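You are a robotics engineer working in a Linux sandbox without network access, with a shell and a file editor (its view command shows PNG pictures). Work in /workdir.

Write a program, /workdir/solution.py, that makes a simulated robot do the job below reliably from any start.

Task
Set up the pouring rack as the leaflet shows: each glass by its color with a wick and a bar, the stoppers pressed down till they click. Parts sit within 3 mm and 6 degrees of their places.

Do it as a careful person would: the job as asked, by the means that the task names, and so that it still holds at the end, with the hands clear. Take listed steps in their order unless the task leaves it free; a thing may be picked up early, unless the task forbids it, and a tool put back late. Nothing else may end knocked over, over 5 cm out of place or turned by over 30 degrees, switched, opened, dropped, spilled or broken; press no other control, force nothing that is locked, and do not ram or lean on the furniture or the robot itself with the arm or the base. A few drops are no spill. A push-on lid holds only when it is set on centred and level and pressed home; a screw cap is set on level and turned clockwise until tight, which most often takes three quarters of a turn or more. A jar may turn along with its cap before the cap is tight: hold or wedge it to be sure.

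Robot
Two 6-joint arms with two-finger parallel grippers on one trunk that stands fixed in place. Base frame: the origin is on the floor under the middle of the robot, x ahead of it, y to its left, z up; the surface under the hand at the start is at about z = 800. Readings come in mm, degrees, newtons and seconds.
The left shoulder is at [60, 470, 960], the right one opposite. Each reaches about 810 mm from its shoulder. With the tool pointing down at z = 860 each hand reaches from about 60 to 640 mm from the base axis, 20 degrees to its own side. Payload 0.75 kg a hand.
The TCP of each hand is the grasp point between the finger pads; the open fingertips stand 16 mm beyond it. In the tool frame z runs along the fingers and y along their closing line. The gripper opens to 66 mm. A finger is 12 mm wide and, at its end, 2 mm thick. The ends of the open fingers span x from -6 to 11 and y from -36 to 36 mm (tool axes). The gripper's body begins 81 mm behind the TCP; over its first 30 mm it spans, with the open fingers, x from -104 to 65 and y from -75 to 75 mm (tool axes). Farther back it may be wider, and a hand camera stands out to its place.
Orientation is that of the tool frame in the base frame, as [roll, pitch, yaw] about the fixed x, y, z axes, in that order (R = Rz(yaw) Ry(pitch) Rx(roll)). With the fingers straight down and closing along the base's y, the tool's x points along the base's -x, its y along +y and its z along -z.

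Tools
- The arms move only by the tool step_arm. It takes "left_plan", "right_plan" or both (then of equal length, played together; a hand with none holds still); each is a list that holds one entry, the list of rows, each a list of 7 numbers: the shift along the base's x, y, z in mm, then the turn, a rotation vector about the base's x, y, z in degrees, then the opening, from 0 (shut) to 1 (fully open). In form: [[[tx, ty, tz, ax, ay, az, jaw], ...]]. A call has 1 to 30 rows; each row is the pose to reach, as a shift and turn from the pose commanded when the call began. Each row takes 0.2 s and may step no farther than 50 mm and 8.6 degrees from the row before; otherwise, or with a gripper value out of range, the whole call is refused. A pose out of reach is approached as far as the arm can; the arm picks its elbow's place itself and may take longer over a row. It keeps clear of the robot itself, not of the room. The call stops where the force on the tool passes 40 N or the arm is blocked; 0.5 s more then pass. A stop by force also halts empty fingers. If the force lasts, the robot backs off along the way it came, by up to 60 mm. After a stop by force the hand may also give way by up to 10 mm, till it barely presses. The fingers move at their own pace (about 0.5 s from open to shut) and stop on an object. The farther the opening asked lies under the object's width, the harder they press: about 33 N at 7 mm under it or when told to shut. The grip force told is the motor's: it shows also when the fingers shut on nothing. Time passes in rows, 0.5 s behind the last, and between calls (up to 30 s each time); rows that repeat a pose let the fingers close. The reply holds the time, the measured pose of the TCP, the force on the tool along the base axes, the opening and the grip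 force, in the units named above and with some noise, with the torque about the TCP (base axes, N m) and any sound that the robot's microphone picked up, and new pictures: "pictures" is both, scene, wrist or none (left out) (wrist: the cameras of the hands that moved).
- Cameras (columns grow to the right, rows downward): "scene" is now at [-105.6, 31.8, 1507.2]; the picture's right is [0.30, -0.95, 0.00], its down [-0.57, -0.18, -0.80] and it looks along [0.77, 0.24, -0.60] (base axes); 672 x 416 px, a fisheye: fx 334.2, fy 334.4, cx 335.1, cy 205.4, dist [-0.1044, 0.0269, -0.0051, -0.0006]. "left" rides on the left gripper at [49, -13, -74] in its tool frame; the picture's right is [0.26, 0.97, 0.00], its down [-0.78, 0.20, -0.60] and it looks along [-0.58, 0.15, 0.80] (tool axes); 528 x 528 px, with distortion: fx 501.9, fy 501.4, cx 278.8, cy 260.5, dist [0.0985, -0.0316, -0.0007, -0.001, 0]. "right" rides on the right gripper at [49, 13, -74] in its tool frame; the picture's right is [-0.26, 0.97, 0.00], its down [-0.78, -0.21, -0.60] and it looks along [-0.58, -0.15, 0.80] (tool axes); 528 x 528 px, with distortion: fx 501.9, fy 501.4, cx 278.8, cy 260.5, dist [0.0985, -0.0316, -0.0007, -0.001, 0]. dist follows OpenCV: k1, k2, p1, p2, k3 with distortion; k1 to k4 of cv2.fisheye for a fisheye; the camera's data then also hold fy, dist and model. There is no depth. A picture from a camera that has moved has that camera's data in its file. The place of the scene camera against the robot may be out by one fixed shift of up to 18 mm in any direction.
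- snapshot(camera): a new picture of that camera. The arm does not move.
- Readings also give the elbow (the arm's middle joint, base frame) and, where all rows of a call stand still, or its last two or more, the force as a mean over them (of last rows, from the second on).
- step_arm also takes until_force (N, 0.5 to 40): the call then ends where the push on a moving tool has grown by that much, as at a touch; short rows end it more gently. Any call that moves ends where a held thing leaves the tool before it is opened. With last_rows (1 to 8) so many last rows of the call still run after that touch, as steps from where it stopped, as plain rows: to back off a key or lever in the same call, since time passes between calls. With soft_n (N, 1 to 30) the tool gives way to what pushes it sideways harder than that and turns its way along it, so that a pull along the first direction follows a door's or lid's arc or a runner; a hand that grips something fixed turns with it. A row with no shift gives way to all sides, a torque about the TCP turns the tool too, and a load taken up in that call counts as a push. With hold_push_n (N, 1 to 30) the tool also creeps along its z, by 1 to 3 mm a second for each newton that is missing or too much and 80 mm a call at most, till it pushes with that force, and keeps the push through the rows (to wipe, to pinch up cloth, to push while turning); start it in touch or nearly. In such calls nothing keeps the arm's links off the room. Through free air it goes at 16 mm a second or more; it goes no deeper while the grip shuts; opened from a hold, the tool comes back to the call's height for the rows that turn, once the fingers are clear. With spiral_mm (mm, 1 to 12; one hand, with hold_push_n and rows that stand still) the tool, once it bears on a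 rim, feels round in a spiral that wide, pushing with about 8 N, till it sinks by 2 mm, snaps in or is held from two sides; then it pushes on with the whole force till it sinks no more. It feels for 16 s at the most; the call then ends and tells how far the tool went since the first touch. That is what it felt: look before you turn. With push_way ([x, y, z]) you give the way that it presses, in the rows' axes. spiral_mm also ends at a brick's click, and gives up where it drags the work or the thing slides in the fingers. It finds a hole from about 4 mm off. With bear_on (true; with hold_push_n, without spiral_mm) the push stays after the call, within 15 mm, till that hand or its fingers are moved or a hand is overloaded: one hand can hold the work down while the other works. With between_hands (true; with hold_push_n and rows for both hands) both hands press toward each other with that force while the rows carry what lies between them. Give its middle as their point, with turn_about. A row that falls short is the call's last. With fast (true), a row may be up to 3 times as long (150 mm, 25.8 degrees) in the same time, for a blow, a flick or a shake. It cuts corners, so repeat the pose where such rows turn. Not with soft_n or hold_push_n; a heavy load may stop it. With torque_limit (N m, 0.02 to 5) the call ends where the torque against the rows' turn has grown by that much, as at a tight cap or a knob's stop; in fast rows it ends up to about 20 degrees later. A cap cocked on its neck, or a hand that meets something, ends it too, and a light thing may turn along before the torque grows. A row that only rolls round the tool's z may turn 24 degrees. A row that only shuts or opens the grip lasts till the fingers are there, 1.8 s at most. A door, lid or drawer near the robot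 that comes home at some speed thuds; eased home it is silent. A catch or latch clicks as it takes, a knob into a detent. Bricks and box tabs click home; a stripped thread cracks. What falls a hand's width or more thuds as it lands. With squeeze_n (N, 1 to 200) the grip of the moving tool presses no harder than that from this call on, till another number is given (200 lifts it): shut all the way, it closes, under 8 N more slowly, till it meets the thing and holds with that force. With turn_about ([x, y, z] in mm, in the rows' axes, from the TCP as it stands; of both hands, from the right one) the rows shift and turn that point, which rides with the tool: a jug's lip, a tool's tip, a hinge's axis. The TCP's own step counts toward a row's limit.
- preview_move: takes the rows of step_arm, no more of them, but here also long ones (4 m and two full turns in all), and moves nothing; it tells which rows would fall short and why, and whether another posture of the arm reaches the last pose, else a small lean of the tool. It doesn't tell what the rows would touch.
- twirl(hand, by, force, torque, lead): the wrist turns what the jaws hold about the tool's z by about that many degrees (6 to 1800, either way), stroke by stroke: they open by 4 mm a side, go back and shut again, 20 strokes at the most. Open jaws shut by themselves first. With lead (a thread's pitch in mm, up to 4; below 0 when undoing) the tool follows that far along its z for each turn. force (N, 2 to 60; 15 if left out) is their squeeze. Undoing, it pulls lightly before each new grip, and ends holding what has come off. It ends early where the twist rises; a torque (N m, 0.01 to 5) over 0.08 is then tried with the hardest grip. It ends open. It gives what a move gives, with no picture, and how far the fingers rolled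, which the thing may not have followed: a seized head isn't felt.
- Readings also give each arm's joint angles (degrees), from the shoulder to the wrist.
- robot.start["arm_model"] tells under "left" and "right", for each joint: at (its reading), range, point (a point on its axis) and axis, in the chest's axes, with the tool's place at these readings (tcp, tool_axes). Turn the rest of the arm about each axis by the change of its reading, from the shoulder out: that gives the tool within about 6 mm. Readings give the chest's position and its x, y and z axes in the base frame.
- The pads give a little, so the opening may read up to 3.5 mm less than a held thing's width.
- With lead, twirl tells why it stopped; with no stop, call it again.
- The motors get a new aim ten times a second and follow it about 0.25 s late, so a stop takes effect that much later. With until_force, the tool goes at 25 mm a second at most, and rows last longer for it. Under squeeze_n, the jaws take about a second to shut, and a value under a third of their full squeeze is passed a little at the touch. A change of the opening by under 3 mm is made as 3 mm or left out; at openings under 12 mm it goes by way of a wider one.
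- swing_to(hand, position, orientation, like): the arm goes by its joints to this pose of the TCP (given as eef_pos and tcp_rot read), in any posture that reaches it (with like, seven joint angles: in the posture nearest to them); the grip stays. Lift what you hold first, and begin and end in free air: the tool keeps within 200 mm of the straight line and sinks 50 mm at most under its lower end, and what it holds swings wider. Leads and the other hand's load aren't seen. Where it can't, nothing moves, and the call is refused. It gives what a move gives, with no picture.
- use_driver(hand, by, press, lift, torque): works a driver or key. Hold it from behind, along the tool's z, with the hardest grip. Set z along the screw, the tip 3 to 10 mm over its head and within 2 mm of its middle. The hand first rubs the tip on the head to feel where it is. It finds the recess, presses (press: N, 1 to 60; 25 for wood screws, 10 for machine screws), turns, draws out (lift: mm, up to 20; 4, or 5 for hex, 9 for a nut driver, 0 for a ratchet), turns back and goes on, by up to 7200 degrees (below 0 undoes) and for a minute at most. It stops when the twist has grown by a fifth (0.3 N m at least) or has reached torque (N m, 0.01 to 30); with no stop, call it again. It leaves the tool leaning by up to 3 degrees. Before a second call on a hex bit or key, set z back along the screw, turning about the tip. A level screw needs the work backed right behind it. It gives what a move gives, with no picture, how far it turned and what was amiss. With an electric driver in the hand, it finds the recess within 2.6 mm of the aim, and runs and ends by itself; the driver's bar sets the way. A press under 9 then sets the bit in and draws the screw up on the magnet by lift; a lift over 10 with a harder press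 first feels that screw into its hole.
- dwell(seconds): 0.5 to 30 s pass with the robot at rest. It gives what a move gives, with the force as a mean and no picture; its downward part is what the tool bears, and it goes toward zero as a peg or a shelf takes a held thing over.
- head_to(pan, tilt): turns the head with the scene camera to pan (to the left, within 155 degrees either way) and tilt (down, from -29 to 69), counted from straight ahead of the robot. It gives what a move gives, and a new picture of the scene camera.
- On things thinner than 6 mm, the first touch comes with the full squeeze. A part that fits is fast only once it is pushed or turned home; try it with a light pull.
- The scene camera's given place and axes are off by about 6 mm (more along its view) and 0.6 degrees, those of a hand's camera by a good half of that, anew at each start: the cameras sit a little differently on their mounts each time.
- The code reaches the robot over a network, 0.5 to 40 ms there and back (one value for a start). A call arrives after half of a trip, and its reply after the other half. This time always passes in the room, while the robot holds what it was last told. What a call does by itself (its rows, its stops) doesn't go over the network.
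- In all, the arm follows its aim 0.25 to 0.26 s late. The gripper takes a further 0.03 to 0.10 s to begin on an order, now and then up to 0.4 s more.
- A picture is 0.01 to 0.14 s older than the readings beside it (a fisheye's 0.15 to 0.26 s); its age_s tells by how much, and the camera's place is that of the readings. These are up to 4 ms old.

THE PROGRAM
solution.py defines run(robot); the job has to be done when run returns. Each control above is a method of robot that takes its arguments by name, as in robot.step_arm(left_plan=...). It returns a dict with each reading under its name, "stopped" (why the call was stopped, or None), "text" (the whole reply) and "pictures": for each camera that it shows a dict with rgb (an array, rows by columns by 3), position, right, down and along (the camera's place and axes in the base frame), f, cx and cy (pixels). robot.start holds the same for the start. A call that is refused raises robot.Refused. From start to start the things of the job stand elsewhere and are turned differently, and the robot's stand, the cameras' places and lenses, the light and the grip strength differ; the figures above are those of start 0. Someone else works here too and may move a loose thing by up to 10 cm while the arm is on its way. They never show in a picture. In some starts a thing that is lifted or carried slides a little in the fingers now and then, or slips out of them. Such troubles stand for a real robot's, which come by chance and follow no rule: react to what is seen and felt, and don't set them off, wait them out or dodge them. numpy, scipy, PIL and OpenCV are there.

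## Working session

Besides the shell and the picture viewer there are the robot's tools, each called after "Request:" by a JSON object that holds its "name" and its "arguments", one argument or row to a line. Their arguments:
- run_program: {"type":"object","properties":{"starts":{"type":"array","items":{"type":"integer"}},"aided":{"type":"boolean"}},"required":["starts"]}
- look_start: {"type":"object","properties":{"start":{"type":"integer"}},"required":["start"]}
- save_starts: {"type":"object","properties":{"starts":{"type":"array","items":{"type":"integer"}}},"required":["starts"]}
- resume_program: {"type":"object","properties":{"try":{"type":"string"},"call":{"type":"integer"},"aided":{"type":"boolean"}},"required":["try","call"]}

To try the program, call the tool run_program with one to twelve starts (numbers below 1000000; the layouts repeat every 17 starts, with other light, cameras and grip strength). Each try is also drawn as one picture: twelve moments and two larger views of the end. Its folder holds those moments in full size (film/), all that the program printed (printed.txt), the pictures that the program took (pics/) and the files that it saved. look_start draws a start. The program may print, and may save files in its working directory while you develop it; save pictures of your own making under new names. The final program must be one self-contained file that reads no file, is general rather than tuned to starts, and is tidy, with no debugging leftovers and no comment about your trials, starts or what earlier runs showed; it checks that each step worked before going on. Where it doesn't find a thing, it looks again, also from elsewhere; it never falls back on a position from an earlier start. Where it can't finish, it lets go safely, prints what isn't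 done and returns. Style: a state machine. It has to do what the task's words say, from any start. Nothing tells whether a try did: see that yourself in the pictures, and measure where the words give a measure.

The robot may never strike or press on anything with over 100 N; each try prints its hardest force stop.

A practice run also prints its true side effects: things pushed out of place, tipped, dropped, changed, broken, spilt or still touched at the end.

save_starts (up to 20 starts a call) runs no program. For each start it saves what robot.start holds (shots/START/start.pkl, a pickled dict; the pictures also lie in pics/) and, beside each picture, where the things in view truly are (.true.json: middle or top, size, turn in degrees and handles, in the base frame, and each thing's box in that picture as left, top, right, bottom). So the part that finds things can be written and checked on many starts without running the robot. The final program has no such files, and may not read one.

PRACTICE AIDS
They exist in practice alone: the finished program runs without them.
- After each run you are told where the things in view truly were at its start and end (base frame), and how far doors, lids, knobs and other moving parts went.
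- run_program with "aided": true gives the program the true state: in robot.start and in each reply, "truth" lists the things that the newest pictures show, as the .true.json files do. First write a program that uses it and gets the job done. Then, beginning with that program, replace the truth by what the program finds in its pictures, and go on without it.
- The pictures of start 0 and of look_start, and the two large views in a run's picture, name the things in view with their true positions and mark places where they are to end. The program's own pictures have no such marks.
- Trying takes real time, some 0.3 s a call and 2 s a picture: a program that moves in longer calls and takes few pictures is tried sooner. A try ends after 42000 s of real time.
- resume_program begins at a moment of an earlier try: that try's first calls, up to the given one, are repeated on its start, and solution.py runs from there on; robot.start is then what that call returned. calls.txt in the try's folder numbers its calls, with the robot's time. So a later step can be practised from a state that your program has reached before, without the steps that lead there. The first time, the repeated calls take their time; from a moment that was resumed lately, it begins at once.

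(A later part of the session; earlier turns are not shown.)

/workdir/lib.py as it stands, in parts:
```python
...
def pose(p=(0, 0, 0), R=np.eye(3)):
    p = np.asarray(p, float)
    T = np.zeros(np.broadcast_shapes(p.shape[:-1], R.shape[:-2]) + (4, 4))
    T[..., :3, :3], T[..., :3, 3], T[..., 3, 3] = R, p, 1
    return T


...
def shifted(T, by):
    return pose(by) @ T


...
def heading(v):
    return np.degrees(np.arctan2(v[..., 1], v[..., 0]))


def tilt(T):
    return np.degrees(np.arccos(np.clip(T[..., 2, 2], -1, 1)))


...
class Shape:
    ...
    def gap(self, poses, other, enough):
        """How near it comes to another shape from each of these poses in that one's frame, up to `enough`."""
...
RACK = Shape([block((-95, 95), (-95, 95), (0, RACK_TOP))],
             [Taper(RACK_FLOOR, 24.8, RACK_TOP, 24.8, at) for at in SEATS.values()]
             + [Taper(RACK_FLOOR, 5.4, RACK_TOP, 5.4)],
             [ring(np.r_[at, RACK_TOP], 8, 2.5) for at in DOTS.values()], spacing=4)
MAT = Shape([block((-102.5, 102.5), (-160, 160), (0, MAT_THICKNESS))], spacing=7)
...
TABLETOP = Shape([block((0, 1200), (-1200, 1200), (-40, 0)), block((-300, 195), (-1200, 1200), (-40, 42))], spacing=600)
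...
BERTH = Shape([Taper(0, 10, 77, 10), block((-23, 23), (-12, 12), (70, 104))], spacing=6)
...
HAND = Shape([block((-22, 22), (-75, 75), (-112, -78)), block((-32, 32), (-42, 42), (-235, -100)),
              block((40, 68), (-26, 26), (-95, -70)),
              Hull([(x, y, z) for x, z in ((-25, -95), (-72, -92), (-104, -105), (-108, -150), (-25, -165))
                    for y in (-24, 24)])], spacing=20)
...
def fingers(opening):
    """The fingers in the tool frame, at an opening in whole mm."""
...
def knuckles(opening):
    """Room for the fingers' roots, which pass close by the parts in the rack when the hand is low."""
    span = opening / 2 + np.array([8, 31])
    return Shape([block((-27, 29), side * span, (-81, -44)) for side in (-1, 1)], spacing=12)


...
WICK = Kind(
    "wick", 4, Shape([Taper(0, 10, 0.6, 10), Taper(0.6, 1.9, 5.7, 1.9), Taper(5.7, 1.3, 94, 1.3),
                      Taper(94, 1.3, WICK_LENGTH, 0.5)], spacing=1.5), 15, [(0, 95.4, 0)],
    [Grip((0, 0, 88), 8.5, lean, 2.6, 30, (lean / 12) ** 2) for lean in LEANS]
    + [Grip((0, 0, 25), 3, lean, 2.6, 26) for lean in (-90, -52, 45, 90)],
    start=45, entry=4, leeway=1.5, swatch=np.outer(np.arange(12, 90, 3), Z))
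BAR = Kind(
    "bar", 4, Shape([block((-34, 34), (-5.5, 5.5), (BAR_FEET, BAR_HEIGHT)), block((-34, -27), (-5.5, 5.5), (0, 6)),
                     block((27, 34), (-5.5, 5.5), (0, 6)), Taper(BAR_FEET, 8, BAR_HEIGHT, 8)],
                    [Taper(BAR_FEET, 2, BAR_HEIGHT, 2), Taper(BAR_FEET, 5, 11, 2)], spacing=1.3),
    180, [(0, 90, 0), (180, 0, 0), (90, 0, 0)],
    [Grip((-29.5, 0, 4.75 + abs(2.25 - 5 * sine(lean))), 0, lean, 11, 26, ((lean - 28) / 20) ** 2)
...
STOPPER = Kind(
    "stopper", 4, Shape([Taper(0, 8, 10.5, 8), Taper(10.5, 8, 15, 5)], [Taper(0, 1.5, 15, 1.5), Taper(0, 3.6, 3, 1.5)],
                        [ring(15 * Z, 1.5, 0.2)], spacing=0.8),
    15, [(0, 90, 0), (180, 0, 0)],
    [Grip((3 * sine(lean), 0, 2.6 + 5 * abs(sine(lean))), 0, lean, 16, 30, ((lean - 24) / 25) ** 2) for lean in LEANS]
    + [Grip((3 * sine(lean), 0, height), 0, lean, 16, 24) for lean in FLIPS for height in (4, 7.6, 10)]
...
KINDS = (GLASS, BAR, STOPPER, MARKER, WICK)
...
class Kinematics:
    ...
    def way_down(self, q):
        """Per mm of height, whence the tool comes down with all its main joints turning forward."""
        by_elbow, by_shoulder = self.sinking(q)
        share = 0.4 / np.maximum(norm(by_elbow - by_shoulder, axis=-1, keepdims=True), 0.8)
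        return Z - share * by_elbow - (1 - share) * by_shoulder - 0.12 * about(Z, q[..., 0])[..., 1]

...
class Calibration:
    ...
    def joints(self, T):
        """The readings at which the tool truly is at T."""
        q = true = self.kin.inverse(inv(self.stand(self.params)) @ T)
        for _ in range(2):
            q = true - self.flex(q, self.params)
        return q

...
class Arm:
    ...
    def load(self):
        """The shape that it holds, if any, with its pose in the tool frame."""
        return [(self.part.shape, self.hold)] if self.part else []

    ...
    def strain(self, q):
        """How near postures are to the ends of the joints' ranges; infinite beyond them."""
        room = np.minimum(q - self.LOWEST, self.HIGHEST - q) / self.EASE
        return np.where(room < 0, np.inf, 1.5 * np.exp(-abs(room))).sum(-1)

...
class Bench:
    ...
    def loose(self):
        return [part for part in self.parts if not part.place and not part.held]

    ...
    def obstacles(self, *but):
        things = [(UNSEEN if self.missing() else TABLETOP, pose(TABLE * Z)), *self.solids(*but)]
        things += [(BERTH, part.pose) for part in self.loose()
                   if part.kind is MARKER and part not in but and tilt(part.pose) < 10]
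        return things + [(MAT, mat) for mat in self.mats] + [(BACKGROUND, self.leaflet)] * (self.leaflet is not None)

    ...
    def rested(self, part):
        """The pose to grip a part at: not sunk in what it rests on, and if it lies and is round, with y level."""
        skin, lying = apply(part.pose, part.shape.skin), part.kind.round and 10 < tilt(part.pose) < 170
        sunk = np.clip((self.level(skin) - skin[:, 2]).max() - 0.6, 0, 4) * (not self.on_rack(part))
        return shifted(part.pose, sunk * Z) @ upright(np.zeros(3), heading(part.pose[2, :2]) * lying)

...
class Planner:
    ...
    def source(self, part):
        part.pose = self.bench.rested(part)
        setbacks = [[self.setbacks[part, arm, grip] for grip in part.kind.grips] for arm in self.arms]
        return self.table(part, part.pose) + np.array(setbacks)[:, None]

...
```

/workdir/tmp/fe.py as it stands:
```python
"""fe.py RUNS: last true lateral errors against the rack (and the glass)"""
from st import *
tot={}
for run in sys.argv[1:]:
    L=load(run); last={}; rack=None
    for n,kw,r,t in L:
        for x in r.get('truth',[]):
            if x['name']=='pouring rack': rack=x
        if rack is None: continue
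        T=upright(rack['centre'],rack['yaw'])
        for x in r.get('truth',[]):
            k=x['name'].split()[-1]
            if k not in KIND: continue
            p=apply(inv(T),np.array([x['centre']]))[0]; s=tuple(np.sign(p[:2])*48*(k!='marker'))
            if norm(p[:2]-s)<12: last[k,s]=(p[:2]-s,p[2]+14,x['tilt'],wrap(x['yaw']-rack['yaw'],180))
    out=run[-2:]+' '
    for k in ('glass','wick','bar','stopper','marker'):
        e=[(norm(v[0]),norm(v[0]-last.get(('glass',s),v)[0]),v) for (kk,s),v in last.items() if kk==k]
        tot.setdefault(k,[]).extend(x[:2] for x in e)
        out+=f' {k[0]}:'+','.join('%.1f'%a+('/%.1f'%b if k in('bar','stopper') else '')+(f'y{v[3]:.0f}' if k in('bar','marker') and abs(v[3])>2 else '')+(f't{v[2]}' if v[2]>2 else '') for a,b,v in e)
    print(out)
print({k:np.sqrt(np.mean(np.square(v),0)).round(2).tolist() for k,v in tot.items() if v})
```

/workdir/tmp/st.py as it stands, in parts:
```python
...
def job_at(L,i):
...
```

Request:
{"name": "run_program", "arguments": {
  "starts": [68,69,70,71,72,73,74,75,76,77,78,79],
  "aided": true
}}

```text
start 68: the program ran to its end; ended at 1531 s after 1012 calls; force stops 0; side effects: none; picture: runs/037_start68/film.png
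truly, at the start (base frame, mm): pouring rack middle [412.0, 20.0, 814.0], turned -94.0 degrees; pink votive glass middle [501.0, 218.0, 841.0], turned -75.0 degrees; votive wick middle [371.0, 444.0, 857.0], turned -89.0 degrees; wick bar middle [448.0, -131.0, 811.0], turned -94.0 degrees; teal votive glass middle [503.0, 462.0, 841.0], turned 114.0 degrees; votive wick middle [372.0, 366.0, 857.0], turned -89.0 degrees; wick bar middle [475.0, -205.0, 814.0], turned 0.0 degrees; yellow votive glass middle [468.0, 289.0, 841.0], turned -89.0 degrees; votive wick middle [373.0, 288.0, 857.0], turned -89.0 degrees; wick bar middle [530.0, -283.0, 814.0], turned -95.0 degrees; purple votive glass middle [501.0, 365.0, 841.0], turned -116.0 degrees; votive wick middle [374.0, 210.0, 857.0], turned -89.0 degrees; wick bar middle [489.0, -362.0, 814.0], turned -18.0 degrees; scent marker middle [411.0, -228.0, 857.0], turned 51.0 degrees; wick stopper middle [394.0, -164.0, 815.0], turned 47.0 degrees; bar board middle [430.0, -270.0, 810.0], turned -90.0 degrees
truly, at the end (base frame, mm): pouring rack middle [412.0, 20.0, 814.0], turned -94.0 degrees; pink votive glass middle [463.0, 64.0, 849.0], turned -77.0 degrees; wick bar middle [361.0, -24.0, 882.0], turned -96.0 degrees; teal votive glass middle [456.0, -32.0, 849.0], turned 67.0 degrees; wick bar middle [462.0, 64.0, 882.0], turned -94.0 degrees; yellow votive glass middle [367.0, 71.0, 849.0], turned -137.0 degrees; votive wick middle [360.0, -23.0, 871.0], turned 179.0 degrees; wick bar middle [367.0, 72.0, 882.0], turned -92.0 degrees; purple votive glass middle [361.0, -24.0, 849.0], turned -148.0 degrees; votive wick middle [367.0, 71.0, 871.0], turned -136.0 degrees; wick bar middle [456.0, -32.0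, 882.0], turned 87.0 degrees; scent marker middle [411.0, 20.0, 865.0], turned -94.0 degrees; glass board middle [423.0, 328.0, 804.0], turned -89.0 degrees; bar board middle [430.0, -270.0, 810.0], turned -90.0 degrees
probe: the marker does not come over its place
The rack is set up.
calls 1013 cpu 98 MB 197

start 69: the program ran to its end; ended at 1598 s after 988 calls; force stops 0; side effects: none; picture: runs/037_start69/film.png
truly, at the start (base frame, mm): pouring rack middle [350.0, -74.0, 814.0], turned -92.0 degrees; pink votive glass middle [443.0, 85.0, 841.0], turned 18.0 degrees; votive wick middle [317.0, 318.0, 857.0], turned -90.0 degrees; wick bar middle [399.0, -262.0, 814.0], turned 11.0 degrees; teal votive glass middle [454.0, 350.0, 841.0], turned -122.0 degrees; votive wick middle [317.0, 240.0, 857.0], turned -90.0 degrees; wick bar middle [481.0, -285.0, 811.0], turned -79.0 degrees; yellow votive glass middle [413.0, 162.0, 841.0], turned -90.0 degrees; votive wick middle [318.0, 162.0, 857.0], turned -90.0 degrees; wick bar middle [470.0, -369.0, 814.0], turned 92.0 degrees; purple votive glass middle [391.0, 257.0, 841.0], turned 107.0 degrees; votive wick middle [318.0, 84.0, 857.0], turned -90.0 degrees; wick bar middle [444.0, -456.0, 814.0], turned 165.0 degrees; scent marker middle [400.0, -531.0, 857.0], turned -180.0 degrees; wick stopper middle [277.0, -360.0, 815.0], turned -134.0 degrees; wick stopper middle [288.0, -448.0, 815.0], turned 139.0 degrees
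truly, at the end (base frame, mm): pouring rack middle [350.0, -74.0, 814.0], turned -92.0 degrees; pink votive glass middle [303.0, -24.0, 849.0], turned 1.0 degrees; votive wick middle [399.0, -28.0, 872.0], turned -17.0 degrees; wick bar middle [300.0, -120.0, 882.0], turned 88.0 degrees; teal votive glass middle [397.0, -124.0, 849.0], turned -137.0 degrees; wick bar middle [400.0, -27.0, 882.0], turned 88.0 degrees; yellow votive glass middle [400.0, -28.0, 849.0], turned -76.0 degrees; wick bar middle [302.0, -25.0, 882.0], turned -93.0 degrees; purple votive glass middle [301.0, -120.0, 849.0], turned -75.0 degrees; wick bar middle [396.0, -123.0, 882.0], turned -91.0 degrees; scent marker middle [350.0, -74.0, 865.0], turned 89.0 degrees; bar board middle [374.0, -378.0, 810.0], turned -91.0 degrees; glass board middle [367.0, 201.0, 804.0], turned -90.0 degrees; leaflet middle [608.0, -340.0, 933.0], turned -90.0 degrees; gift tag middle [570.0, 385.0, 800.0], turned -95.0 degrees
carry: the left arm stopped: stopped in row 6 (left hand): the held thing left the tool; the commanded pose is now the measured one
verify: the bar of the pink seat is off by 2.7 mm and 1.1 degrees
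The rack is set up.
calls 989 cpu 129 MB 216

start 70: the program ran to its end; ended at 1281 s after 848 calls; force stops 0; side effects: none; picture: runs/037_start70/film.png
truly, at the start (base frame, mm): pouring rack middle [367.0, 32.0, 814.0], turned -90.0 degrees; pink votive glass middle [430.0, 205.0, 841.0], turned -84.0 degrees; votive wick middle [310.0, 427.0, 857.0], turned -84.0 degrees; wick bar middle [386.0, -129.0, 814.0], turned -1.0 degrees; teal votive glass middle [432.0, 478.0, 841.0], turned -38.0 degrees; votive wick middle [318.0, 350.0, 857.0], turned -84.0 degrees; wick bar middle [435.0, -223.0, 814.0], turned -83.0 degrees; yellow votive glass middle [421.0, 283.0, 841.0], turned -84.0 degrees; votive wick middle [327.0, 272.0, 857.0], turned -84.0 degrees; wick bar middle [395.0, -306.0, 814.0], turned -7.0 degrees; purple votive glass middle [442.0, 366.0, 841.0], turned 30.0 degrees; votive wick middle [335.0, 195.0, 857.0], turned -84.0 degrees; wick bar middle [420.0, -384.0, 814.0], turned 8.0 degrees; scent marker middle [373.0, -248.0, 857.0], turned 37.0 degrees; wick stopper middle [324.0, -206.0, 815.0], turned 18.0 degrees; wick stopper middle [275.0, -246.0, 815.0], turned -119.0 degrees
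truly, at the end (base frame, mm): pouring rack middle [367.0, 32.0, 814.0], turned -89.0 degrees; pink votive glass middle [414.0, 81.0, 849.0], turned -128.0 degrees; wick bar middle [318.0, 79.0, 882.0], turned 91.0 degrees; teal votive glass middle [415.0, -15.0, 849.0], turned -51.0 degrees; wick bar middle [415.0, 81.0, 882.0], turned -89.0 degrees; yellow votive glass middle [318.0, 79.0, 849.0], turned -128.0 degrees; votive wick middle [318.0, 79.0, 871.0], turned -94.0 degrees; wick bar middle [415.0, -14.0, 882.0], turned -89.0 degrees; purple votive glass middle [320.0, -17.0, 849.0], turned -75.0 degrees; wick bar middle [320.0, -17.0, 882.0], turned 90.0 degrees; scent marker middle [367.0, 32.0, 865.0], turned -89.0 degrees; glass board middle [372.0, 317.0, 804.0], turned -84.0 degrees; bar board middle [370.0, -289.0, 810.0], turned -86.0 degrees; rubber stamp middle [550.0, 330.0, 834.0], turned -90.0 degrees
The rack is set up.
calls 849 cpu 94 MB 190

start 71: the program ran to its end; ended at 1350 s after 862 calls; force stops 0; side effects: none; picture: runs/037_start71/film.png
truly, at the start (base frame, mm): pouring rack middle [374.0, 25.0, 814.0], turned -87.0 degrees; pink votive glass middle [480.0, 199.0, 841.0], turned 107.0 degrees; votive wick middle [323.0, 426.0, 857.0], turned -88.0 degrees; wick bar middle [418.0, -123.0, 811.0], turned 124.0 degrees; teal votive glass middle [449.0, 442.0, 841.0], turned 109.0 degrees; votive wick middle [326.0, 348.0, 857.0], turned -88.0 degrees; wick bar middle [425.0, -205.0, 814.0], turned 0.0 degrees; yellow votive glass middle [424.0, 275.0, 841.0], turned -88.0 degrees; votive wick middle [329.0, 270.0, 857.0], turned -88.0 degrees; wick bar middle [425.0, -265.0, 814.0], turned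 0.0 degrees; purple votive glass middle [452.0, 362.0, 841.0], turned -91.0 degrees; votive wick middle [333.0, 193.0, 857.0], turned -88.0 degrees; wick bar middle [453.0, -343.0, 814.0], turned -168.0 degrees; scent marker middle [352.0, -158.0, 857.0], turned 132.0 degrees; wick stopper middle [322.0, -116.0, 815.0], turned -90.0 degrees; wick stopper middle [289.0, -200.0, 815.0], turned 86.0 degrees
truly, at the end (base frame, mm): pouring rack middle [374.0, 25.0, 814.0], turned -87.0 degrees; pink votive glass middle [420.0, 76.0, 849.0], turned 169.0 degrees; wick bar middle [420.0, 76.0, 882.0], turned 93.0 degrees; teal votive glass middle [424.0, -22.0, 849.0], turned 98.0 degrees; wick bar middle [328.0, -26.0, 882.0], turned -88.0 degrees; yellow votive glass middle [324.0, 71.0, 849.0], turned 50.0 degrees; wick bar middle [424.0, -22.0, 882.0], turned -88.0 degrees; purple votive glass middle [329.0, -26.0, 849.0], turned -148.0 degrees; votive wick middle [419.0, 76.0, 871.0], turned -143.0 degrees; wick bar middle [325.0, 71.0, 882.0], turned -87.0 degrees; scent marker middle [375.0, 25.0, 865.0], turned -87.0 degrees; wick stopper middle [419.0, 76.0, 896.0], turned -142.0 degrees; glass board middle [378.0, 312.0, 804.0], turned -88.0 degrees; bar board middle [380.0, -270.0, 810.0], turned -90.0 degrees
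The rack is set up.
calls 863 cpu 92 MB 194

start 72: the program ran to its end; ended at 1987 s after 1078 calls; force stops 0; side effects: none; picture: runs/037_start72/film.png
truly, at the start (base frame, mm): pouring rack middle [430.0, -130.0, 814.0], turned -90.0 degrees; pink votive glass middle [491.0, 39.0, 841.0], turned -77.0 degrees; votive wick middle [357.0, 277.0, 857.0], turned -87.0 degrees; wick bar middle [474.0, -272.0, 811.0], turned -52.0 degrees; teal votive glass middle [502.0, 310.0, 841.0], turned 89.0 degrees; votive wick middle [361.0, 199.0, 857.0], turned -87.0 degrees; wick bar middle [475.0, -355.0, 814.0], turned 0.0 degrees; yellow votive glass middle [459.0, 126.0, 841.0], turned -87.0 degrees; votive wick middle [364.0, 121.0, 857.0], turned -87.0 degrees; wick bar middle [511.0, -424.0, 814.0], turned 137.0 degrees; purple votive glass middle [451.0, 220.0, 841.0], turned -106.0 degrees; votive wick middle [368.0, 43.0, 857.0], turned -87.0 degrees; wick bar middle [475.0, -475.0, 814.0], turned 0.0 degrees; scent marker middle [389.0, -431.0, 857.0], turned -38.0 degrees; wick stopper middle [360.0, -244.0, 807.0], turned -159.0 degrees; wick stopper middle [315.0, -338.0, 807.0], turned 154.0 degrees
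truly, at the end (base frame, mm): pouring rack middle [430.0, -130.0, 814.0], turned -90.0 degrees; pink votive glass middle [478.0, -83.0, 849.0], turned -122.0 degrees; wick bar middle [478.0, -83.0, 882.0], turned -91.0 degrees; teal votive glass middle [477.0, -178.0, 849.0], turned 135.0 degrees; wick bar middle [476.0, -179.0, 882.0], turned -90.0 degrees; yellow votive glass middle [382.0, -82.0, 849.0], turned -88.0 degrees; wick bar middle [381.0, -178.0, 882.0], turned -90.0 degrees; purple votive glass middle [381.0, -178.0, 849.0], turned -91.0 degrees; wick bar middle [381.0, -82.0, 882.0], turned -90.0 degrees; scent marker middle [389.0, -431.0, 857.0], turned -38.0 degrees; bar board middle [430.0, -420.0, 810.0], turned -90.0 degrees; glass board middle [412.0, 162.0, 804.0], turned -87.0 degrees
Not done: stopper of the teal seat, marker
calls 1079 cpu 667 MB 215

start 73: the program ran to its end; ended at 1417 s after 884 calls; force stops 0; side effects: none; picture: runs/037_start73/film.png
truly, at the start (base frame, mm): pouring rack middle [430.0, 20.0, 814.0], turned -90.0 degrees; pink votive glass middle [513.0, 178.0, 841.0], turned -47.0 degrees; votive wick middle [371.0, 427.0, 857.0], turned -87.0 degrees; wick bar middle [460.0, -175.0, 814.0], turned -9.0 degrees; teal votive glass middle [486.0, 448.0, 841.0], turned -152.0 degrees; votive wick middle [375.0, 349.0, 857.0], turned -87.0 degrees; wick bar middle [454.0, -221.0, 814.0], turned -172.0 degrees; yellow votive glass middle [461.0, 280.0, 841.0], turned 151.0 degrees; votive wick middle [380.0, 271.0, 857.0], turned -87.0 degrees; wick bar middle [479.0, -292.0, 814.0], turned -3.0 degrees; purple votive glass middle [470.0, 354.0, 841.0], turned -87.0 degrees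; votive wick middle [384.0, 193.0, 857.0], turned -87.0 degrees; wick bar middle [474.0, -367.0, 814.0], turned 163.0 degrees; scent marker middle [484.0, -106.0, 849.0], turned 124.0 degrees; wick stopper middle [335.0, -226.0, 815.0], turned 131.0 degrees; wick stopper middle [366.0, -304.0, 815.0], turned -140.0 degrees
truly, at the end (base frame, mm): pouring rack middle [430.0, 20.0, 814.0], turned -90.0 degrees; pink votive glass middle [383.0, 68.0, 849.0], turned -47.0 degrees; wick bar middle [479.0, 69.0, 882.0], turned 90.0 degrees; teal votive glass middle [478.0, -27.0, 849.0], turned 178.0 degrees; votive wick middle [383.0, -27.0, 871.0], turned -12.0 degrees; wick bar middle [478.0, -26.0, 882.0], turned -90.0 degrees; yellow votive glass middle [478.0, 68.0, 849.0], turned -29.0 degrees; wick bar middle [383.0, 69.0, 882.0], turned 90.0 degrees; purple votive glass middle [382.0, -27.0, 849.0], turned 93.0 degrees; votive wick middle [383.0, 69.0, 871.0], turned 19.0 degrees; wick bar middle [382.0, -28.0, 882.0], turned -89.0 degrees; scent marker middle [430.0, 20.0, 866.0], turned 91.0 degrees; glass board middle [428.0, 313.0, 804.0], turned -87.0 degrees; bar board middle [434.0, -295.0, 810.0], turned -93.0 degrees
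The rack is set up.
calls 885 cpu 90 MB 193

start 74: the program ran to its end; ended at 1613 s after 1004 calls; force stops 0; side effects: none; picture: runs/037_start74/film.png
truly, at the start (base frame, mm): pouring rack middle [420.0, -74.0, 814.0], turned 7.0 degrees; pink votive glass middle [481.0, 104.0, 841.0], turned 177.0 degrees; votive wick middle [354.0, 335.0, 857.0], turned -88.0 degrees; wick bar middle [487.0, -213.0, 814.0], turned -10.0 degrees; teal votive glass middle [495.0, 348.0, 841.0], turned 151.0 degrees; votive wick middle [357.0, 257.0, 857.0], turned -88.0 degrees; wick bar middle [509.0, -312.0, 811.0], turned -167.0 degrees; yellow votive glass middle [455.0, 183.0, 841.0], turned -88.0 degrees; votive wick middle [360.0, 179.0, 857.0], turned -88.0 degrees; wick bar middle [472.0, -356.0, 814.0], turned -1.0 degrees; purple votive glass middle [452.0, 261.0, 841.0], turned -88.0 degrees; votive wick middle [364.0, 102.0, 857.0], turned -88.0 degrees; wick bar middle [423.0, -431.0, 814.0], turned -118.0 degrees; scent marker middle [329.0, -327.0, 857.0], turned 64.0 degrees; wick stopper middle [343.0, -280.0, 815.0], turned 42.0 degrees; wick stopper middle [376.0, -413.0, 815.0], turned 37.0 degrees
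truly, at the end (base frame, mm): pouring rack middle [422.0, -76.0, 814.0], turned 7.0 degrees; pink votive glass middle [368.0, -33.0, 849.0], turned -175.0 degrees; wick bar middle [474.0, -117.0, 882.0], turned 7.0 degrees; teal votive glass middle [464.0, -23.0, 849.0], turned 130.0 degrees; wick bar middle [465.0, -23.0, 882.0], turned -173.0 degrees; yellow votive glass middle [380.0, -129.0, 849.0], turned 115.0 degrees; votive wick middle [379.0, -129.0, 871.0], turned 150.0 degrees; wick bar middle [379.0, -129.0, 882.0], turned -172.0 degrees; purple votive glass middle [474.0, -117.0, 849.0], turned -95.0 degrees; wick bar middle [369.0, -33.0, 882.0], turned 7.0 degrees; scent marker middle [422.0, -75.0, 865.0], turned 7.0 degrees; bar board middle [427.0, -361.0, 810.0], turned -91.0 degrees; glass board middle [409.0, 220.0, 804.0], turned -88.0 degrees
verify: the glass of the teal seat is off by 3.7 mm and 0.3 degrees
The rack is set up.
calls 1005 cpu 127 MB 194

start 75: the program ran to its end; ended at 2376 s after 1244 calls; force stops 0; side effects: none; picture: runs/037_start75/film.png
truly, at the start (base frame, mm): pouring rack middle [435.0, -131.0, 814.0], turned -91.0 degrees; pink votive glass middle [519.0, 66.0, 841.0], turned 165.0 degrees; votive wick middle [358.0, 313.0, 857.0], turned -84.0 degrees; wick bar middle [475.0, -295.0, 814.0], turned 0.0 degrees; teal votive glass middle [436.0, 325.0, 841.0], turned 56.0 degrees; votive wick middle [366.0, 235.0, 857.0], turned -84.0 degrees; wick bar middle [475.0, -355.0, 814.0], turned 0.0 degrees; yellow votive glass middle [456.0, 147.0, 841.0], turned 170.0 degrees; votive wick middle [375.0, 158.0, 857.0], turned -84.0 degrees; wick bar middle [457.0, -440.0, 814.0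], turned 73.0 degrees; purple votive glass middle [460.0, 246.0, 841.0], turned -84.0 degrees; votive wick middle [383.0, 80.0, 857.0], turned -84.0 degrees; wick bar middle [533.0, -515.0, 811.0], turned -77.0 degrees; scent marker middle [414.0, -549.0, 857.0], turned -127.0 degrees; wick stopper middle [357.0, -248.0, 807.0], turned -169.0 degrees; wick stopper middle [399.0, -361.0, 815.0], turned 57.0 degrees
truly, at the end (base frame, mm): pouring rack middle [435.0, -131.0, 814.0], turned -91.0 degrees; pink votive glass middle [484.0, -84.0, 849.0], turned 120.0 degrees; wick bar middle [387.0, -177.0, 882.0], turned 89.0 degrees; teal votive glass middle [481.0, -179.0, 849.0], turned -48.0 degrees; wick bar middle [388.0, -82.0, 882.0], turned 89.0 degrees; yellow votive glass middle [389.0, -82.0, 849.0], turned -145.0 degrees; wick bar middle [481.0, -178.0, 882.0], turned -92.0 degrees; purple votive glass middle [386.0, -178.0, 849.0], turned -166.0 degrees; wick bar middle [484.0, -85.0, 882.0], turned 89.0 degrees; scent marker middle [414.0, -549.0, 857.0], turned -127.0 degrees; wick stopper middle [357.0, -248.0, 807.0], turned -169.0 degrees; bar board middle [430.0, -420.0, 810.0], turned -90.0 degrees; glass board middle [420.0, 202.0, 804.0], turned -84.0 degrees
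pick: the right arm stopped: stopped in row 6 (right hand): the held thing left the tool; the commanded pose is now the measured one
pick: the right arm stopped: stopped in row 6 (right hand): the held thing left the tool; the commanded pose is now the measured one
carry: the right arm stopped: stopped in row 8 (right hand): the held thing left the tool; the commanded pose is now the measured one
Not done: stopper of the pink seat, marker
calls 1245 cpu 615 MB 209

start 76: the program ran to its end; ended at 1318 s after 850 calls; force stops 0; side effects: none; picture: runs/037_start76/film.png
truly, at the start (base frame, mm): pouring rack middle [393.0, -27.0, 814.0], turned -88.0 degrees; pink votive glass middle [430.0, 122.0, 841.0], turned -93.0 degrees; votive wick middle [323.0, 381.0, 857.0], turned -94.0 degrees; wick bar middle [430.0, -183.0, 814.0], turned -52.0 degrees; teal votive glass middle [412.0, 431.0, 838.0], turned -149.0 degrees; votive wick middle [318.0, 304.0, 857.0], turned -94.0 degrees; wick bar middle [408.0, -255.0, 814.0], turned 3.0 degrees; yellow votive glass middle [386.0, 230.0, 841.0], turned -93.0 degrees; votive wick middle [313.0, 226.0, 857.0], turned -94.0 degrees; wick bar middle [411.0, -315.0, 814.0], turned 3.0 degrees; purple votive glass middle [413.0, 297.0, 841.0], turned -94.0 degrees; votive wick middle [308.0, 148.0, 857.0], turned -94.0 degrees; wick bar middle [414.0, -375.0, 814.0], turned 3.0 degrees; scent marker middle [461.0, -420.0, 857.0], turned 55.0 degrees; wick stopper middle [335.0, -326.0, 815.0], turned -43.0 degrees; bar board middle [366.0, -322.0, 810.0], turned -87.0 degrees
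truly, at the end (base frame, mm): pouring rack middle [393.0, -27.0, 814.0], turned -88.0 degrees; pink votive glass middle [440.0, 22.0, 849.0], turned -90.0 degrees; wick bar middle [344.0, 20.0, 882.0], turned -88.0 degrees; teal votive glass middle [444.0, -74.0, 849.0], turned 40.0 degrees; votive wick middle [347.0, -76.0, 871.0], turned 126.0 degrees; wick bar middle [439.0, 22.0, 882.0], turned 93.0 degrees; yellow votive glass middle [343.0, 19.0, 849.0], turned -1.0 degrees; wick bar middle [443.0, -73.0, 882.0], turned 93.0 degrees; purple votive glass middle [347.0, -76.0, 849.0], turned -106.0 degrees; votive wick middle [344.0, 19.0, 871.0], turned -171.0 degrees; wick bar middle [347.0, -76.0, 882.0], turned 92.0 degrees; scent marker middle [393.0, -28.0, 866.0], turned -88.0 degrees; wick stopper middle [443.0, -73.0, 896.0], turned -163.0 degrees; bar board middle [366.0, -322.0, 810.0], turned -87.0 degrees; glass board middle [365.0, 261.0, 804.0], turned -94.0 degrees
The rack is set up.
calls 851 cpu 90 MB 191

start 77: the program ran to its end; ended at 1499 s after 958 calls; force stops 0; side effects: none; picture: runs/037_start77/film.png
truly, at the start (base frame, mm): pouring rack middle [429.0, -88.0, 814.0], turned -87.0 degrees; pink votive glass middle [507.0, 65.0, 841.0], turned -61.0 degrees; votive wick middle [361.0, 329.0, 857.0], turned -89.0 degrees; wick bar middle [452.0, -243.0, 814.0], turned 19.0 degrees; teal votive glass middle [479.0, 373.0, 841.0], turned 31.0 degrees; votive wick middle [362.0, 251.0, 857.0], turned -89.0 degrees; wick bar middle [475.0, -305.0, 814.0], turned 0.0 degrees; yellow votive glass middle [445.0, 179.0, 841.0], turned 87.0 degrees; votive wick middle [363.0, 173.0, 857.0], turned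 -89.0 degrees; wick bar middle [475.0, -365.0, 814.0], turned 0.0 degrees; purple votive glass middle [491.0, 288.0, 841.0], turned 168.0 degrees; votive wick middle [364.0, 95.0, 857.0], turned -89.0 degrees; wick bar middle [486.0, -437.0, 814.0], turned -167.0 degrees; scent marker middle [523.0, -244.0, 857.0], turned 156.0 degrees; wick stopper middle [357.0, -282.0, 815.0], turned -81.0 degrees; wick stopper middle [403.0, -304.0, 815.0], turned -67.0 degrees
truly, at the end (base frame, mm): pouring rack middle [429.0, -88.0, 814.0], turned -87.0 degrees; pink votive glass middle [475.0, -38.0, 849.0], turned -58.0 degrees; votive wick middle [382.0, -138.0, 871.0], turned -44.0 degrees; wick bar middle [378.0, -42.0, 882.0], turned 93.0 degrees; teal votive glass middle [478.0, -133.0, 849.0], turned 79.0 degrees; wick bar middle [478.0, -132.0, 882.0], turned 93.0 degrees; yellow votive glass middle [379.0, -42.0, 849.0], turned 120.0 degrees; wick bar middle [476.0, -38.0, 882.0], turned 93.0 degrees; purple votive glass middle [382.0, -138.0, 849.0], turned 36.0 degrees; wick bar middle [382.0, -138.0, 882.0], turned 93.0 degrees; scent marker middle [429.0, -88.0, 865.0], turned 93.0 degrees; bar board middle [430.0, -370.0, 810.0], turned -90.0 degrees; glass board middle [412.0, 213.0, 804.0], turned -89.0 degrees
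verify: the marker is off by 3.0 mm and 3.3 degrees
The rack is set up.
calls 959 cpu 99 MB 195

start 78: the program ran to its end; ended at 1816 s after 1052 calls; force stops 0; side effects: none; picture: runs/037_start78/film.png
truly, at the start (base frame, mm): pouring rack middle [434.0, -18.0, 814.0], turned -86.0 degrees; pink votive glass middle [433.0, 167.0, 841.0], turned -102.0 degrees; votive wick middle [375.0, 412.0, 857.0], turned -94.0 degrees; wick bar middle [515.0, -202.0, 814.0], turned -125.0 degrees; teal votive glass middle [516.0, 414.0, 841.0], turned -154.0 degrees; votive wick middle [369.0, 335.0, 857.0], turned -94.0 degrees; wick bar middle [475.0, -255.0, 814.0], turned 0.0 degrees; yellow votive glass middle [489.0, 258.0, 841.0], turned -12.0 degrees; votive wick middle [363.0, 257.0, 857.0], turned -94.0 degrees; wick bar middle [475.0, -315.0, 814.0], turned 0.0 degrees; purple votive glass middle [464.0, 328.0, 841.0], turned -94.0 degrees; votive wick middle [358.0, 179.0, 857.0], turned -94.0 degrees; wick bar middle [511.0, -365.0, 814.0], turned -31.0 degrees; scent marker middle [446.0, -185.0, 857.0], turned -96.0 degrees; wick stopper middle [358.0, -148.0, 807.0], turned 90.0 degrees; wick stopper middle [391.0, -245.0, 815.0], turned 42.0 degrees
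truly, at the end (base frame, mm): pouring rack middle [434.0, -18.0, 814.0], turned -86.0 degrees; pink votive glass middle [479.0, 34.0, 849.0], turned -99.0 degrees; votive wick middle [383.0, 28.0, 871.0], turned 12.0 degrees; wick bar middle [479.0, 34.0, 882.0], turned 93.0 degrees; teal votive glass middle [485.0, -62.0, 849.0], turned -179.0 degrees; votive wick middle [390.0, -68.0, 871.0], turned 132.0 degrees; wick bar middle [390.0, -68.0, 882.0], turned -86.0 degrees; yellow votive glass middle [383.0, 28.0, 849.0], turned -98.0 degrees; wick bar middle [485.0, -62.0, 882.0], turned 94.0 degrees; purple votive glass middle [390.0, -68.0, 849.0], turned 121.0 degrees; wick bar middle [383.0, 28.0, 882.0], turned 93.0 degrees; scent marker middle [435.0, -17.0, 865.0], turned -86.0 degrees; wick stopper middle [390.0, -68.0, 896.0], turned 95.0 degrees; glass board middle [416.0, 292.0, 804.0], turned -94.0 degrees; bar board middle [430.0, -320.0, 810.0], turned -90.0 degrees
The rack is set up.
calls 1053 cpu 188 MB 199

start 79: the program ran to its end; ended at 1592 s after 974 calls; force stops 0; side effects: none; picture: runs/037_start79/film.png
truly, at the start (base frame, mm): pouring rack middle [401.0, -38.0, 814.0], turned -93.0 degrees; pink votive glass middle [479.0, 115.0, 841.0], turned 13.0 degrees; votive wick middle [367.0, 358.0, 857.0], turned -86.0 degrees; wick bar middle [484.0, -201.0, 814.0], turned -1.0 degrees; teal votive glass middle [433.0, 392.0, 841.0], turned -17.0 degrees; votive wick middle [372.0, 281.0, 857.0], turned -86.0 degrees; wick bar middle [458.0, -279.0, 814.0], turned -8.0 degrees; yellow votive glass middle [473.0, 210.0, 841.0], turned -86.0 degrees; votive wick middle [378.0, 203.0, 857.0], turned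 -86.0 degrees; wick bar middle [481.0, -321.0, 814.0], turned -1.0 degrees; purple votive glass middle [461.0, 281.0, 841.0], turned -76.0 degrees; votive wick middle [384.0, 125.0, 857.0], turned -86.0 degrees; wick bar middle [480.0, -381.0, 814.0], turned -1.0 degrees; scent marker middle [321.0, -271.0, 849.0], turned 126.0 degrees; wick stopper middle [345.0, -222.0, 815.0], turned 70.0 degrees; wick stopper middle [320.0, -317.0, 807.0], turned -169.0 degrees
truly, at the end (base frame, mm): pouring rack middle [401.0, -38.0, 814.0], turned -93.0 degrees; pink votive glass middle [451.0, 8.0, 849.0], turned 56.0 degrees; votive wick middle [351.0, -84.0, 871.0], turned 143.0 degrees; wick bar middle [451.0, 8.0, 882.0], turned 88.0 degrees; teal votive glass middle [447.0, -89.0, 849.0], turned 131.0 degrees; wick bar middle [355.0, 12.0, 882.0], turned -93.0 degrees; yellow votive glass middle [355.0, 12.0, 849.0], turned 16.0 degrees; wick bar middle [351.0, -83.0, 882.0], turned -92.0 degrees; purple votive glass middle [352.0, -84.0, 849.0], turned 87.0 degrees; votive wick middle [356.0, 12.0, 871.0], turned 42.0 degrees; wick bar middle [448.0, -88.0, 882.0], turned 88.0 degrees; scent marker middle [402.0, -39.0, 866.0], turned 88.0 degrees; bar board middle [436.0, -322.0, 810.0], turned -92.0 degrees; glass board middle [425.0, 245.0, 804.0], turned -86.0 degrees
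verify: the wick of the pink seat is not seen in its place
The rack is set up.
calls 975 cpu 132 MB 194
```

```bash
cd /workdir/tmp; export OMP_NUM_THREADS=1 OPENBLAS_NUM_THREADS=1; python3 fe.py $(ls ../runs | grep ^037); for s in 72 75; do echo == $s; grep -n "^locate\|TROUBLE\|^search\|cpu\|^finish" ../runs/037_start$s/trace.txt | tail -26 | cut -c1-150; done
```

```text
68  g:0.9,0.6,0.6,0.5 w:0.9,1.3,1.7,0.5 b:0.9/1.0,0.6/0.0,0.9/0.0,1.3/1.0 s:0.9/0.0,0.5/0.0,1.3/1.0,1.7/1.4 m:1.0
69  g:0.5,0.8,0.8,0.7 w:0.7,0.8,0.5,1.4 b:0.5/1.0,1.8/1.4,0.8/1.0,0.7/1.4 s:0.8/0.0,0.5/1.0,1.4/1.0,0.7/1.0 m:0.0
70  g:0.8,0.2,0.2,0.2 w:1.8,0.2,0.9,0.2 b:0.2/0.0,1.4/1.0,0.9/1.0,0.2/0.0 s:1.8/1.0,0.2/0.0,0.2/0.0,0.9/1.0 m:0.0
71  g:1.6,0.7,0.7,0.8 w:1.6,0.7,0.7,0.7 b:1.6/0.0,0.8/1.0,0.8/0.0,1.6/1.0 s:0.7/0.0,1.6/0.0,0.7/0.0,0.7/1.0 m:1.0
72  g:1.0,1.0,0.0,1.0 w:1.4,1.0,1.0,0.0 b:2.2/1.4,1.0/1.0,1.0/0.0,1.0/0.0 s:1.4/1.0,1.0/1.0,0.0/1.0 m:
73  g:1.0,0.0,1.0,1.0 w:1.0,1.0,1.4,1.4 b:2.0/1.0,0.0/1.0,1.4/1.0,1.4/1.4 s:1.0/0.0,1.0/1.0,1.4/1.0,1.4/1.0 m:0.0
74  g:0.5,1.7,1.3,0.5 w:0.5,1.7,1.3,1.3 b:1.7/0.0,1.3/1.0,1.3/1.0,1.3/1.0 s:1.3/1.0,1.3/1.0,1.7/0.0,0.5/0.0 m:1.0
75  g:0.2,1.2,0.2,1.4 w:0.8,1.2,2.2,1.2 b:1.2/1.0,1.4/1.4,0.2/1.0,2.2/1.0 s:2.2/1.0,1.2/0.0,1.2/1.0 m:
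76  g:1.0,1.5,0.7,0.5 w:1.7,0.5,0.7,0.7 b:0.5/1.4,0.7/1.0,1.0/1.4,0.7/0.0 s:0.7/0.0,0.5/1.4,0.7/1.0,1.7/1.4 m:1.0
77  g:0.7,1.6,0.7,1.5 w:0.8,2.0,0.8,1.6 b:1.6/1.0,2.0/1.0,1.6/0.0,0.8/1.0 s:0.8/1.0,1.6/0.0,2.0/1.0,0.8/1.0 m:0.0
78  g:0.9,0.6,1.5,1.3 w:0.9,0.6,1.5,1.3 b:0.6/0.0,1.5/0.0,1.3/0.0,0.9/0.0 s:1.5/0.0,0.9/0.0,0.6/0.0,1.3/0.0 m:1.4
79  g:0.7,0.7,0.8,1.6 w:0.7,0.6,0.8,0.7 b:1.6/1.4,0.7/0.0,0.6/1.4,0.7/0.0 s:0.8/0.0,0.7/0.0,0.6/1.0,0.7/1.0 m:1.4
{'glass': [0.95, 0.0], 'wick': [1.13, 0.79], 'bar': [1.22, 0.91], 'stopper': [1.14, 0.79], 'marker': [0.89, 0.0]}
== 72
7:locate@119 pink glass right w50 lean -30 from [511.  43. 840.] tilt 0.0 to glass of the pink seat
27:locate@153 purple glass left w50 lean 42 from [471. 224. 841.] tilt 0.0 to glass of the purple seat
52:locate@199 teal glass left w50 lean 12 from [522. 313. 841.] tilt 1.0 to [450.  40. 808.]
66:locate@226 yellow glass left w50 lean 24 from [480. 129. 841.] tilt 0.0 to glass of the yellow seat
87:locate@261 teal glass right w50 lean 24 from [450.  40. 841.] tilt 0.0 to glass of the teal seat
108:locate@299 pink wick right w3 lean 12 from [389.  47. 858.] tilt 0.0 to wick of the pink seat
128:locate@334 teal wick left w3 lean 24 from [381. 203. 858.] tilt 0.0 to [360.  30. 808.]
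144:locate@362 yellow wick left w3 lean 24 from [377. 281. 858.] tilt 0.0 to wick of the yellow seat
166:locate@404 teal wick right w3 lean 12 from [360.  30. 857.] tilt 0.0 to wick of the teal seat
186:locate@439 purple wick left w3 lean 24 from [385. 125. 858.] tilt 0.0 to [360.  30. 808.]
200:locate@465 purple wick right w3 lean 12 from [360.  31. 858.] tilt 0.0 to wick of the purple seat
221:locate@507 teal bar right w11 lean 0 from [ 494. -351.  814.] tilt 0.0 to bar of the teal seat
255:locate@549 yellow bar right w11 lean 0 from [ 494. -471.  814.] tilt 2.0 to bar of the yellow seat
289:locate@591 pink bar right w11 lean 24 from [ 494. -268.  811.] tilt 8.0 to bar of the pink seat
320:locate@639 purple bar right w11 lean 0 from [ 530. -421.  814.] tilt 1.0 to bar of the purple seat
351:locate@687 pink stopper right w16 lean 24 from [ 356. -477.  816.] tilt 2.0 to stopper of the pink seat
376:locate@739 yellow stopper right w16 lean 12 from [ 335. -334.  809.] tilt 1.0 to stopper of the yellow seat
401:locate@789 purple stopper right w16 lean -15 from [ 338. -425.  809.] tilt 1.0 to stopper of the purple seat
427:   cpu 32
428:search@837
429:   cpu 21
431:locate@850 teal stopper right w16 lean 12 from [ 380. -240.  811.] tilt 4.0 to stopper of the teal seat
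488:   cpu 34
489:search@854
490:   cpu 428
492:finish@1076
== 75
100:locate@327 purple glass right w50 lean -15 from [408.   0. 833.] tilt 0.0 to glass of the purple seat
122:locate@363 teal glass right w50 lean 24 from [480.   0. 833.] tilt 0.0 to glass of the teal seat
129:TROUBLE carry 378 the right arm stopped: stopped in row 8 (right hand): the held thing left the tool; the commanded pose is now the measured one
144:search@393
145:   cpu 18
147:locate@407 teal glass left w50 lean -135 from [557.  21. 824.] tilt 88.0 to [470. 113. 832.]
161:locate@433 teal glass right w50 lean 42 from [469.  81. 833.] tilt 90.0 to glass of the teal seat
184:locate@476 pink wick right w3 lean 24 from [385.  73. 858.] tilt 0.0 to wick of the pink seat
205:locate@512 teal wick left w3 lean 24 from [364. 228. 858.] tilt 0.0 to [340.   0. 800.]
221:locate@541 yellow wick left w3 lean 24 from [354. 305. 859.] tilt 0.0 to wick of the yellow seat
241:locate@578 teal wick right w3 lean 0 from [341.  -0. 851.] tilt 0.0 to wick of the teal seat
261:locate@614 purple wick left w3 lean -30 from [374. 150. 859.] tilt 0.0 to [340.   0. 800.]
289:locate@643 purple wick right w3 lean 0 from [341.   1. 851.] tilt 0.0 to wick of the purple seat
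309:locate@679 pink bar right w11 lean 24 from [ 548. -521.  812.] tilt 9.0 to bar of the pink seat
343:locate@721 purple bar right w11 lean 24 from [ 485. -302.  814.] tilt 1.0 to bar of the purple seat
380:locate@773 yellow bar right w11 lean 12 from [ 486. -361.  814.] tilt 1.0 to bar of the yellow seat
410:locate@821 teal bar right w11 lean 24 from [ 470. -447.  814.] tilt 1.0 to bar of the teal seat
443:locate@876 teal stopper right w16 lean 24 from [ 409. -369.  815.] tilt 0.0 to stopper of the teal seat
468:locate@923 yellow stopper right w16 lean 24 from [ 351. -541.  815.] tilt 4.0 to stopper of the yellow seat
494:locate@972 purple stopper right w16 lean 12 from [ 329. -494.  807.] tilt 1.0 to stopper of the purple seat
519:   cpu 32
520:search@1016
522:   cpu 29
523:search@1027
524:   cpu 415
526:finish@1242
```

```bash
cd /workdir/tmp; export OMP_NUM_THREADS=1 OPENBLAS_NUM_THREADS=1; cat > k1.py <<'E'
from st import *
import lib
def lean(g): return round(np.degrees(np.arctan2(g.pose[2,0],-g.pose[2,2])))
for run,i in (('037_start72',836),('037_start75',1015)):
    L=load(run); J=job_at(L,i); b=J.bench; P=J.planner; arm=J.arms[1]
    p=[p for p in b.loose() if p.kind is STOPPER][0]; p.pose=b.rested(p); print(run,p.pose[:3,3],(inv(b.rack)@p.pose)[:3,3],tilt(p.pose))
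    things=b.obstacles(p); names={id(k.shape):k.name for k in KINDS}; names.update({id(RACK):'rack',id(MAT):'mat',id(TABLETOP):'table',id(BERTH):'berth'})
    rows=[]
    for g in STOPPER.grips[:9]:
        for turn in STOPPER.turns:
            tool=p.pose@turn@g.pose; q=arm.cal.joints(tool)
            if not np.isfinite(arm.strain(q)): continue
            slant=arm.kin.way_down(q)*18
            tools=np.array([shifted(tool,s*slant+h*Z) for s,h in ((0,0),(1,0),(.3,0),(.6,0),(1,25),(0,35))]); out=[]
            for sh,least in ((HAND,7),(fingers(30),1.2),(knuckles(30),4)):
                G=np.array([sh.gap(inv(W)@tools,o,30) for o,W in things]); k,j=np.unravel_index(G.argmin(),G.shape); out.append((G.min()-least,'%.1f %s%d'%(G.min(),names.get(id(things[k][0])),j)))
            rows.append((min(o[0] for o in out),lean(g),round(heading(tool[:3,0])),[o[1] for o in out],q.round()))
    for r in sorted(rows,key=lambda r:-r[0])[:6]: print('  ',*r[1:])
    print('  any grip with only:',{k:np.isfinite(P.source(p)).sum() for k in ['all']})
    for kinds in ([STOPPER],[STOPPER,BAR],[STOPPER,BAR,WICK],KINDS):
        keep=b.parts; b.parts=[x for x in keep if not(x.place and x.kind in kinds)]; s=P.source(p); print('  without',[k.name for k in kinds],np.isfinite(s).sum(),s.min().round(1)); b.parts=keep
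E
python3 k1.py; python3 v.py 037_start72 850-854 2 500
```

```text
037_start72 [ 382.88 -246.69  807.4 ] [ -66.81 -120.64    7.4 ] 88.19589158588958
   52 82 ['3.9 table0', '-8.2 table0', '-1.1 glass1'] [  62.   28.  125.  -67.   60. -150.]
   -48 -102 ['-1.7 table0', '-8.2 table0', '-3.6 table0'] [ 63.  31. 121. -64.  64.  28.]
   42 73 ['-5.6 table0', '-8.9 table0', '-6.6 table0'] [  64.   34.  117.  -61.   70. -154.]
   -48 -94 ['5.4 glass0', '-8.0 glass1', '-10.2 glass1'] [ 60.  29. 116. -51.  63.   5.]
   -48 -83 ['-8.6 stopper0', '-11.5 glass0', '-11.2 glass0'] [ 56.  30. 108. -39.  67. -17.]
   42 95 ['-10.9 bar0', '-11.5 glass0', '-11.4 glass0'] [ 57.  33. 106. -41.  73. 164.]
  any grip with only: {'all': np.int64(0)}
  without ['stopper'] 0 inf
  without ['stopper', 'bar'] 0 inf
  without ['stopper', 'bar', 'wick'] 0 inf
  without ['glass', 'bar', 'stopper', 'marker', 'wick'] 0 inf
037_start75 [ 368.02 -263.28  807.4 ] [ -73.15 -125.97    7.4 ] 88.33375511605185
   52 75 ['3.7 table0', '-8.2 table0', '0.1 table0'] [  65.   31.  117.  -67.   67. -159.]
   -48 -109 ['-2.0 table0', '-8.3 table0', '-3.7 table0'] [ 65.  34. 113. -64.  71.  19.]
   42 66 ['-5.8 table0', '-9.1 table0', '-6.8 table0'] [  65.   37.  109.  -62.   77. -163.]
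   -48 -100 ['2.0 stopper0', '-6.5 glass1', '-9.8 glass1'] [ 61.  32. 108. -53.  70.  -2.]
   42 88 ['-11.5 stopper0', '-11.4 glass0', '-11.2 glass0'] [ 58.  37.  99. -44.  80. 159.]
   -48 -89 ['-12.5 stopper0', '-11.3 glass0', '-11.2 glass0'] [ 57.  34. 102. -42.  74. -22.]
  any grip with only: {'all': np.int64(0)}
  without ['stopper'] 0 inf
  without ['stopper', 'bar'] 0 inf
  without ['stopper', 'bar', 'wick'] 0 inf
  without ['glass', 'bar', 'stopper', 'marker', 'wick'] 0 inf
```

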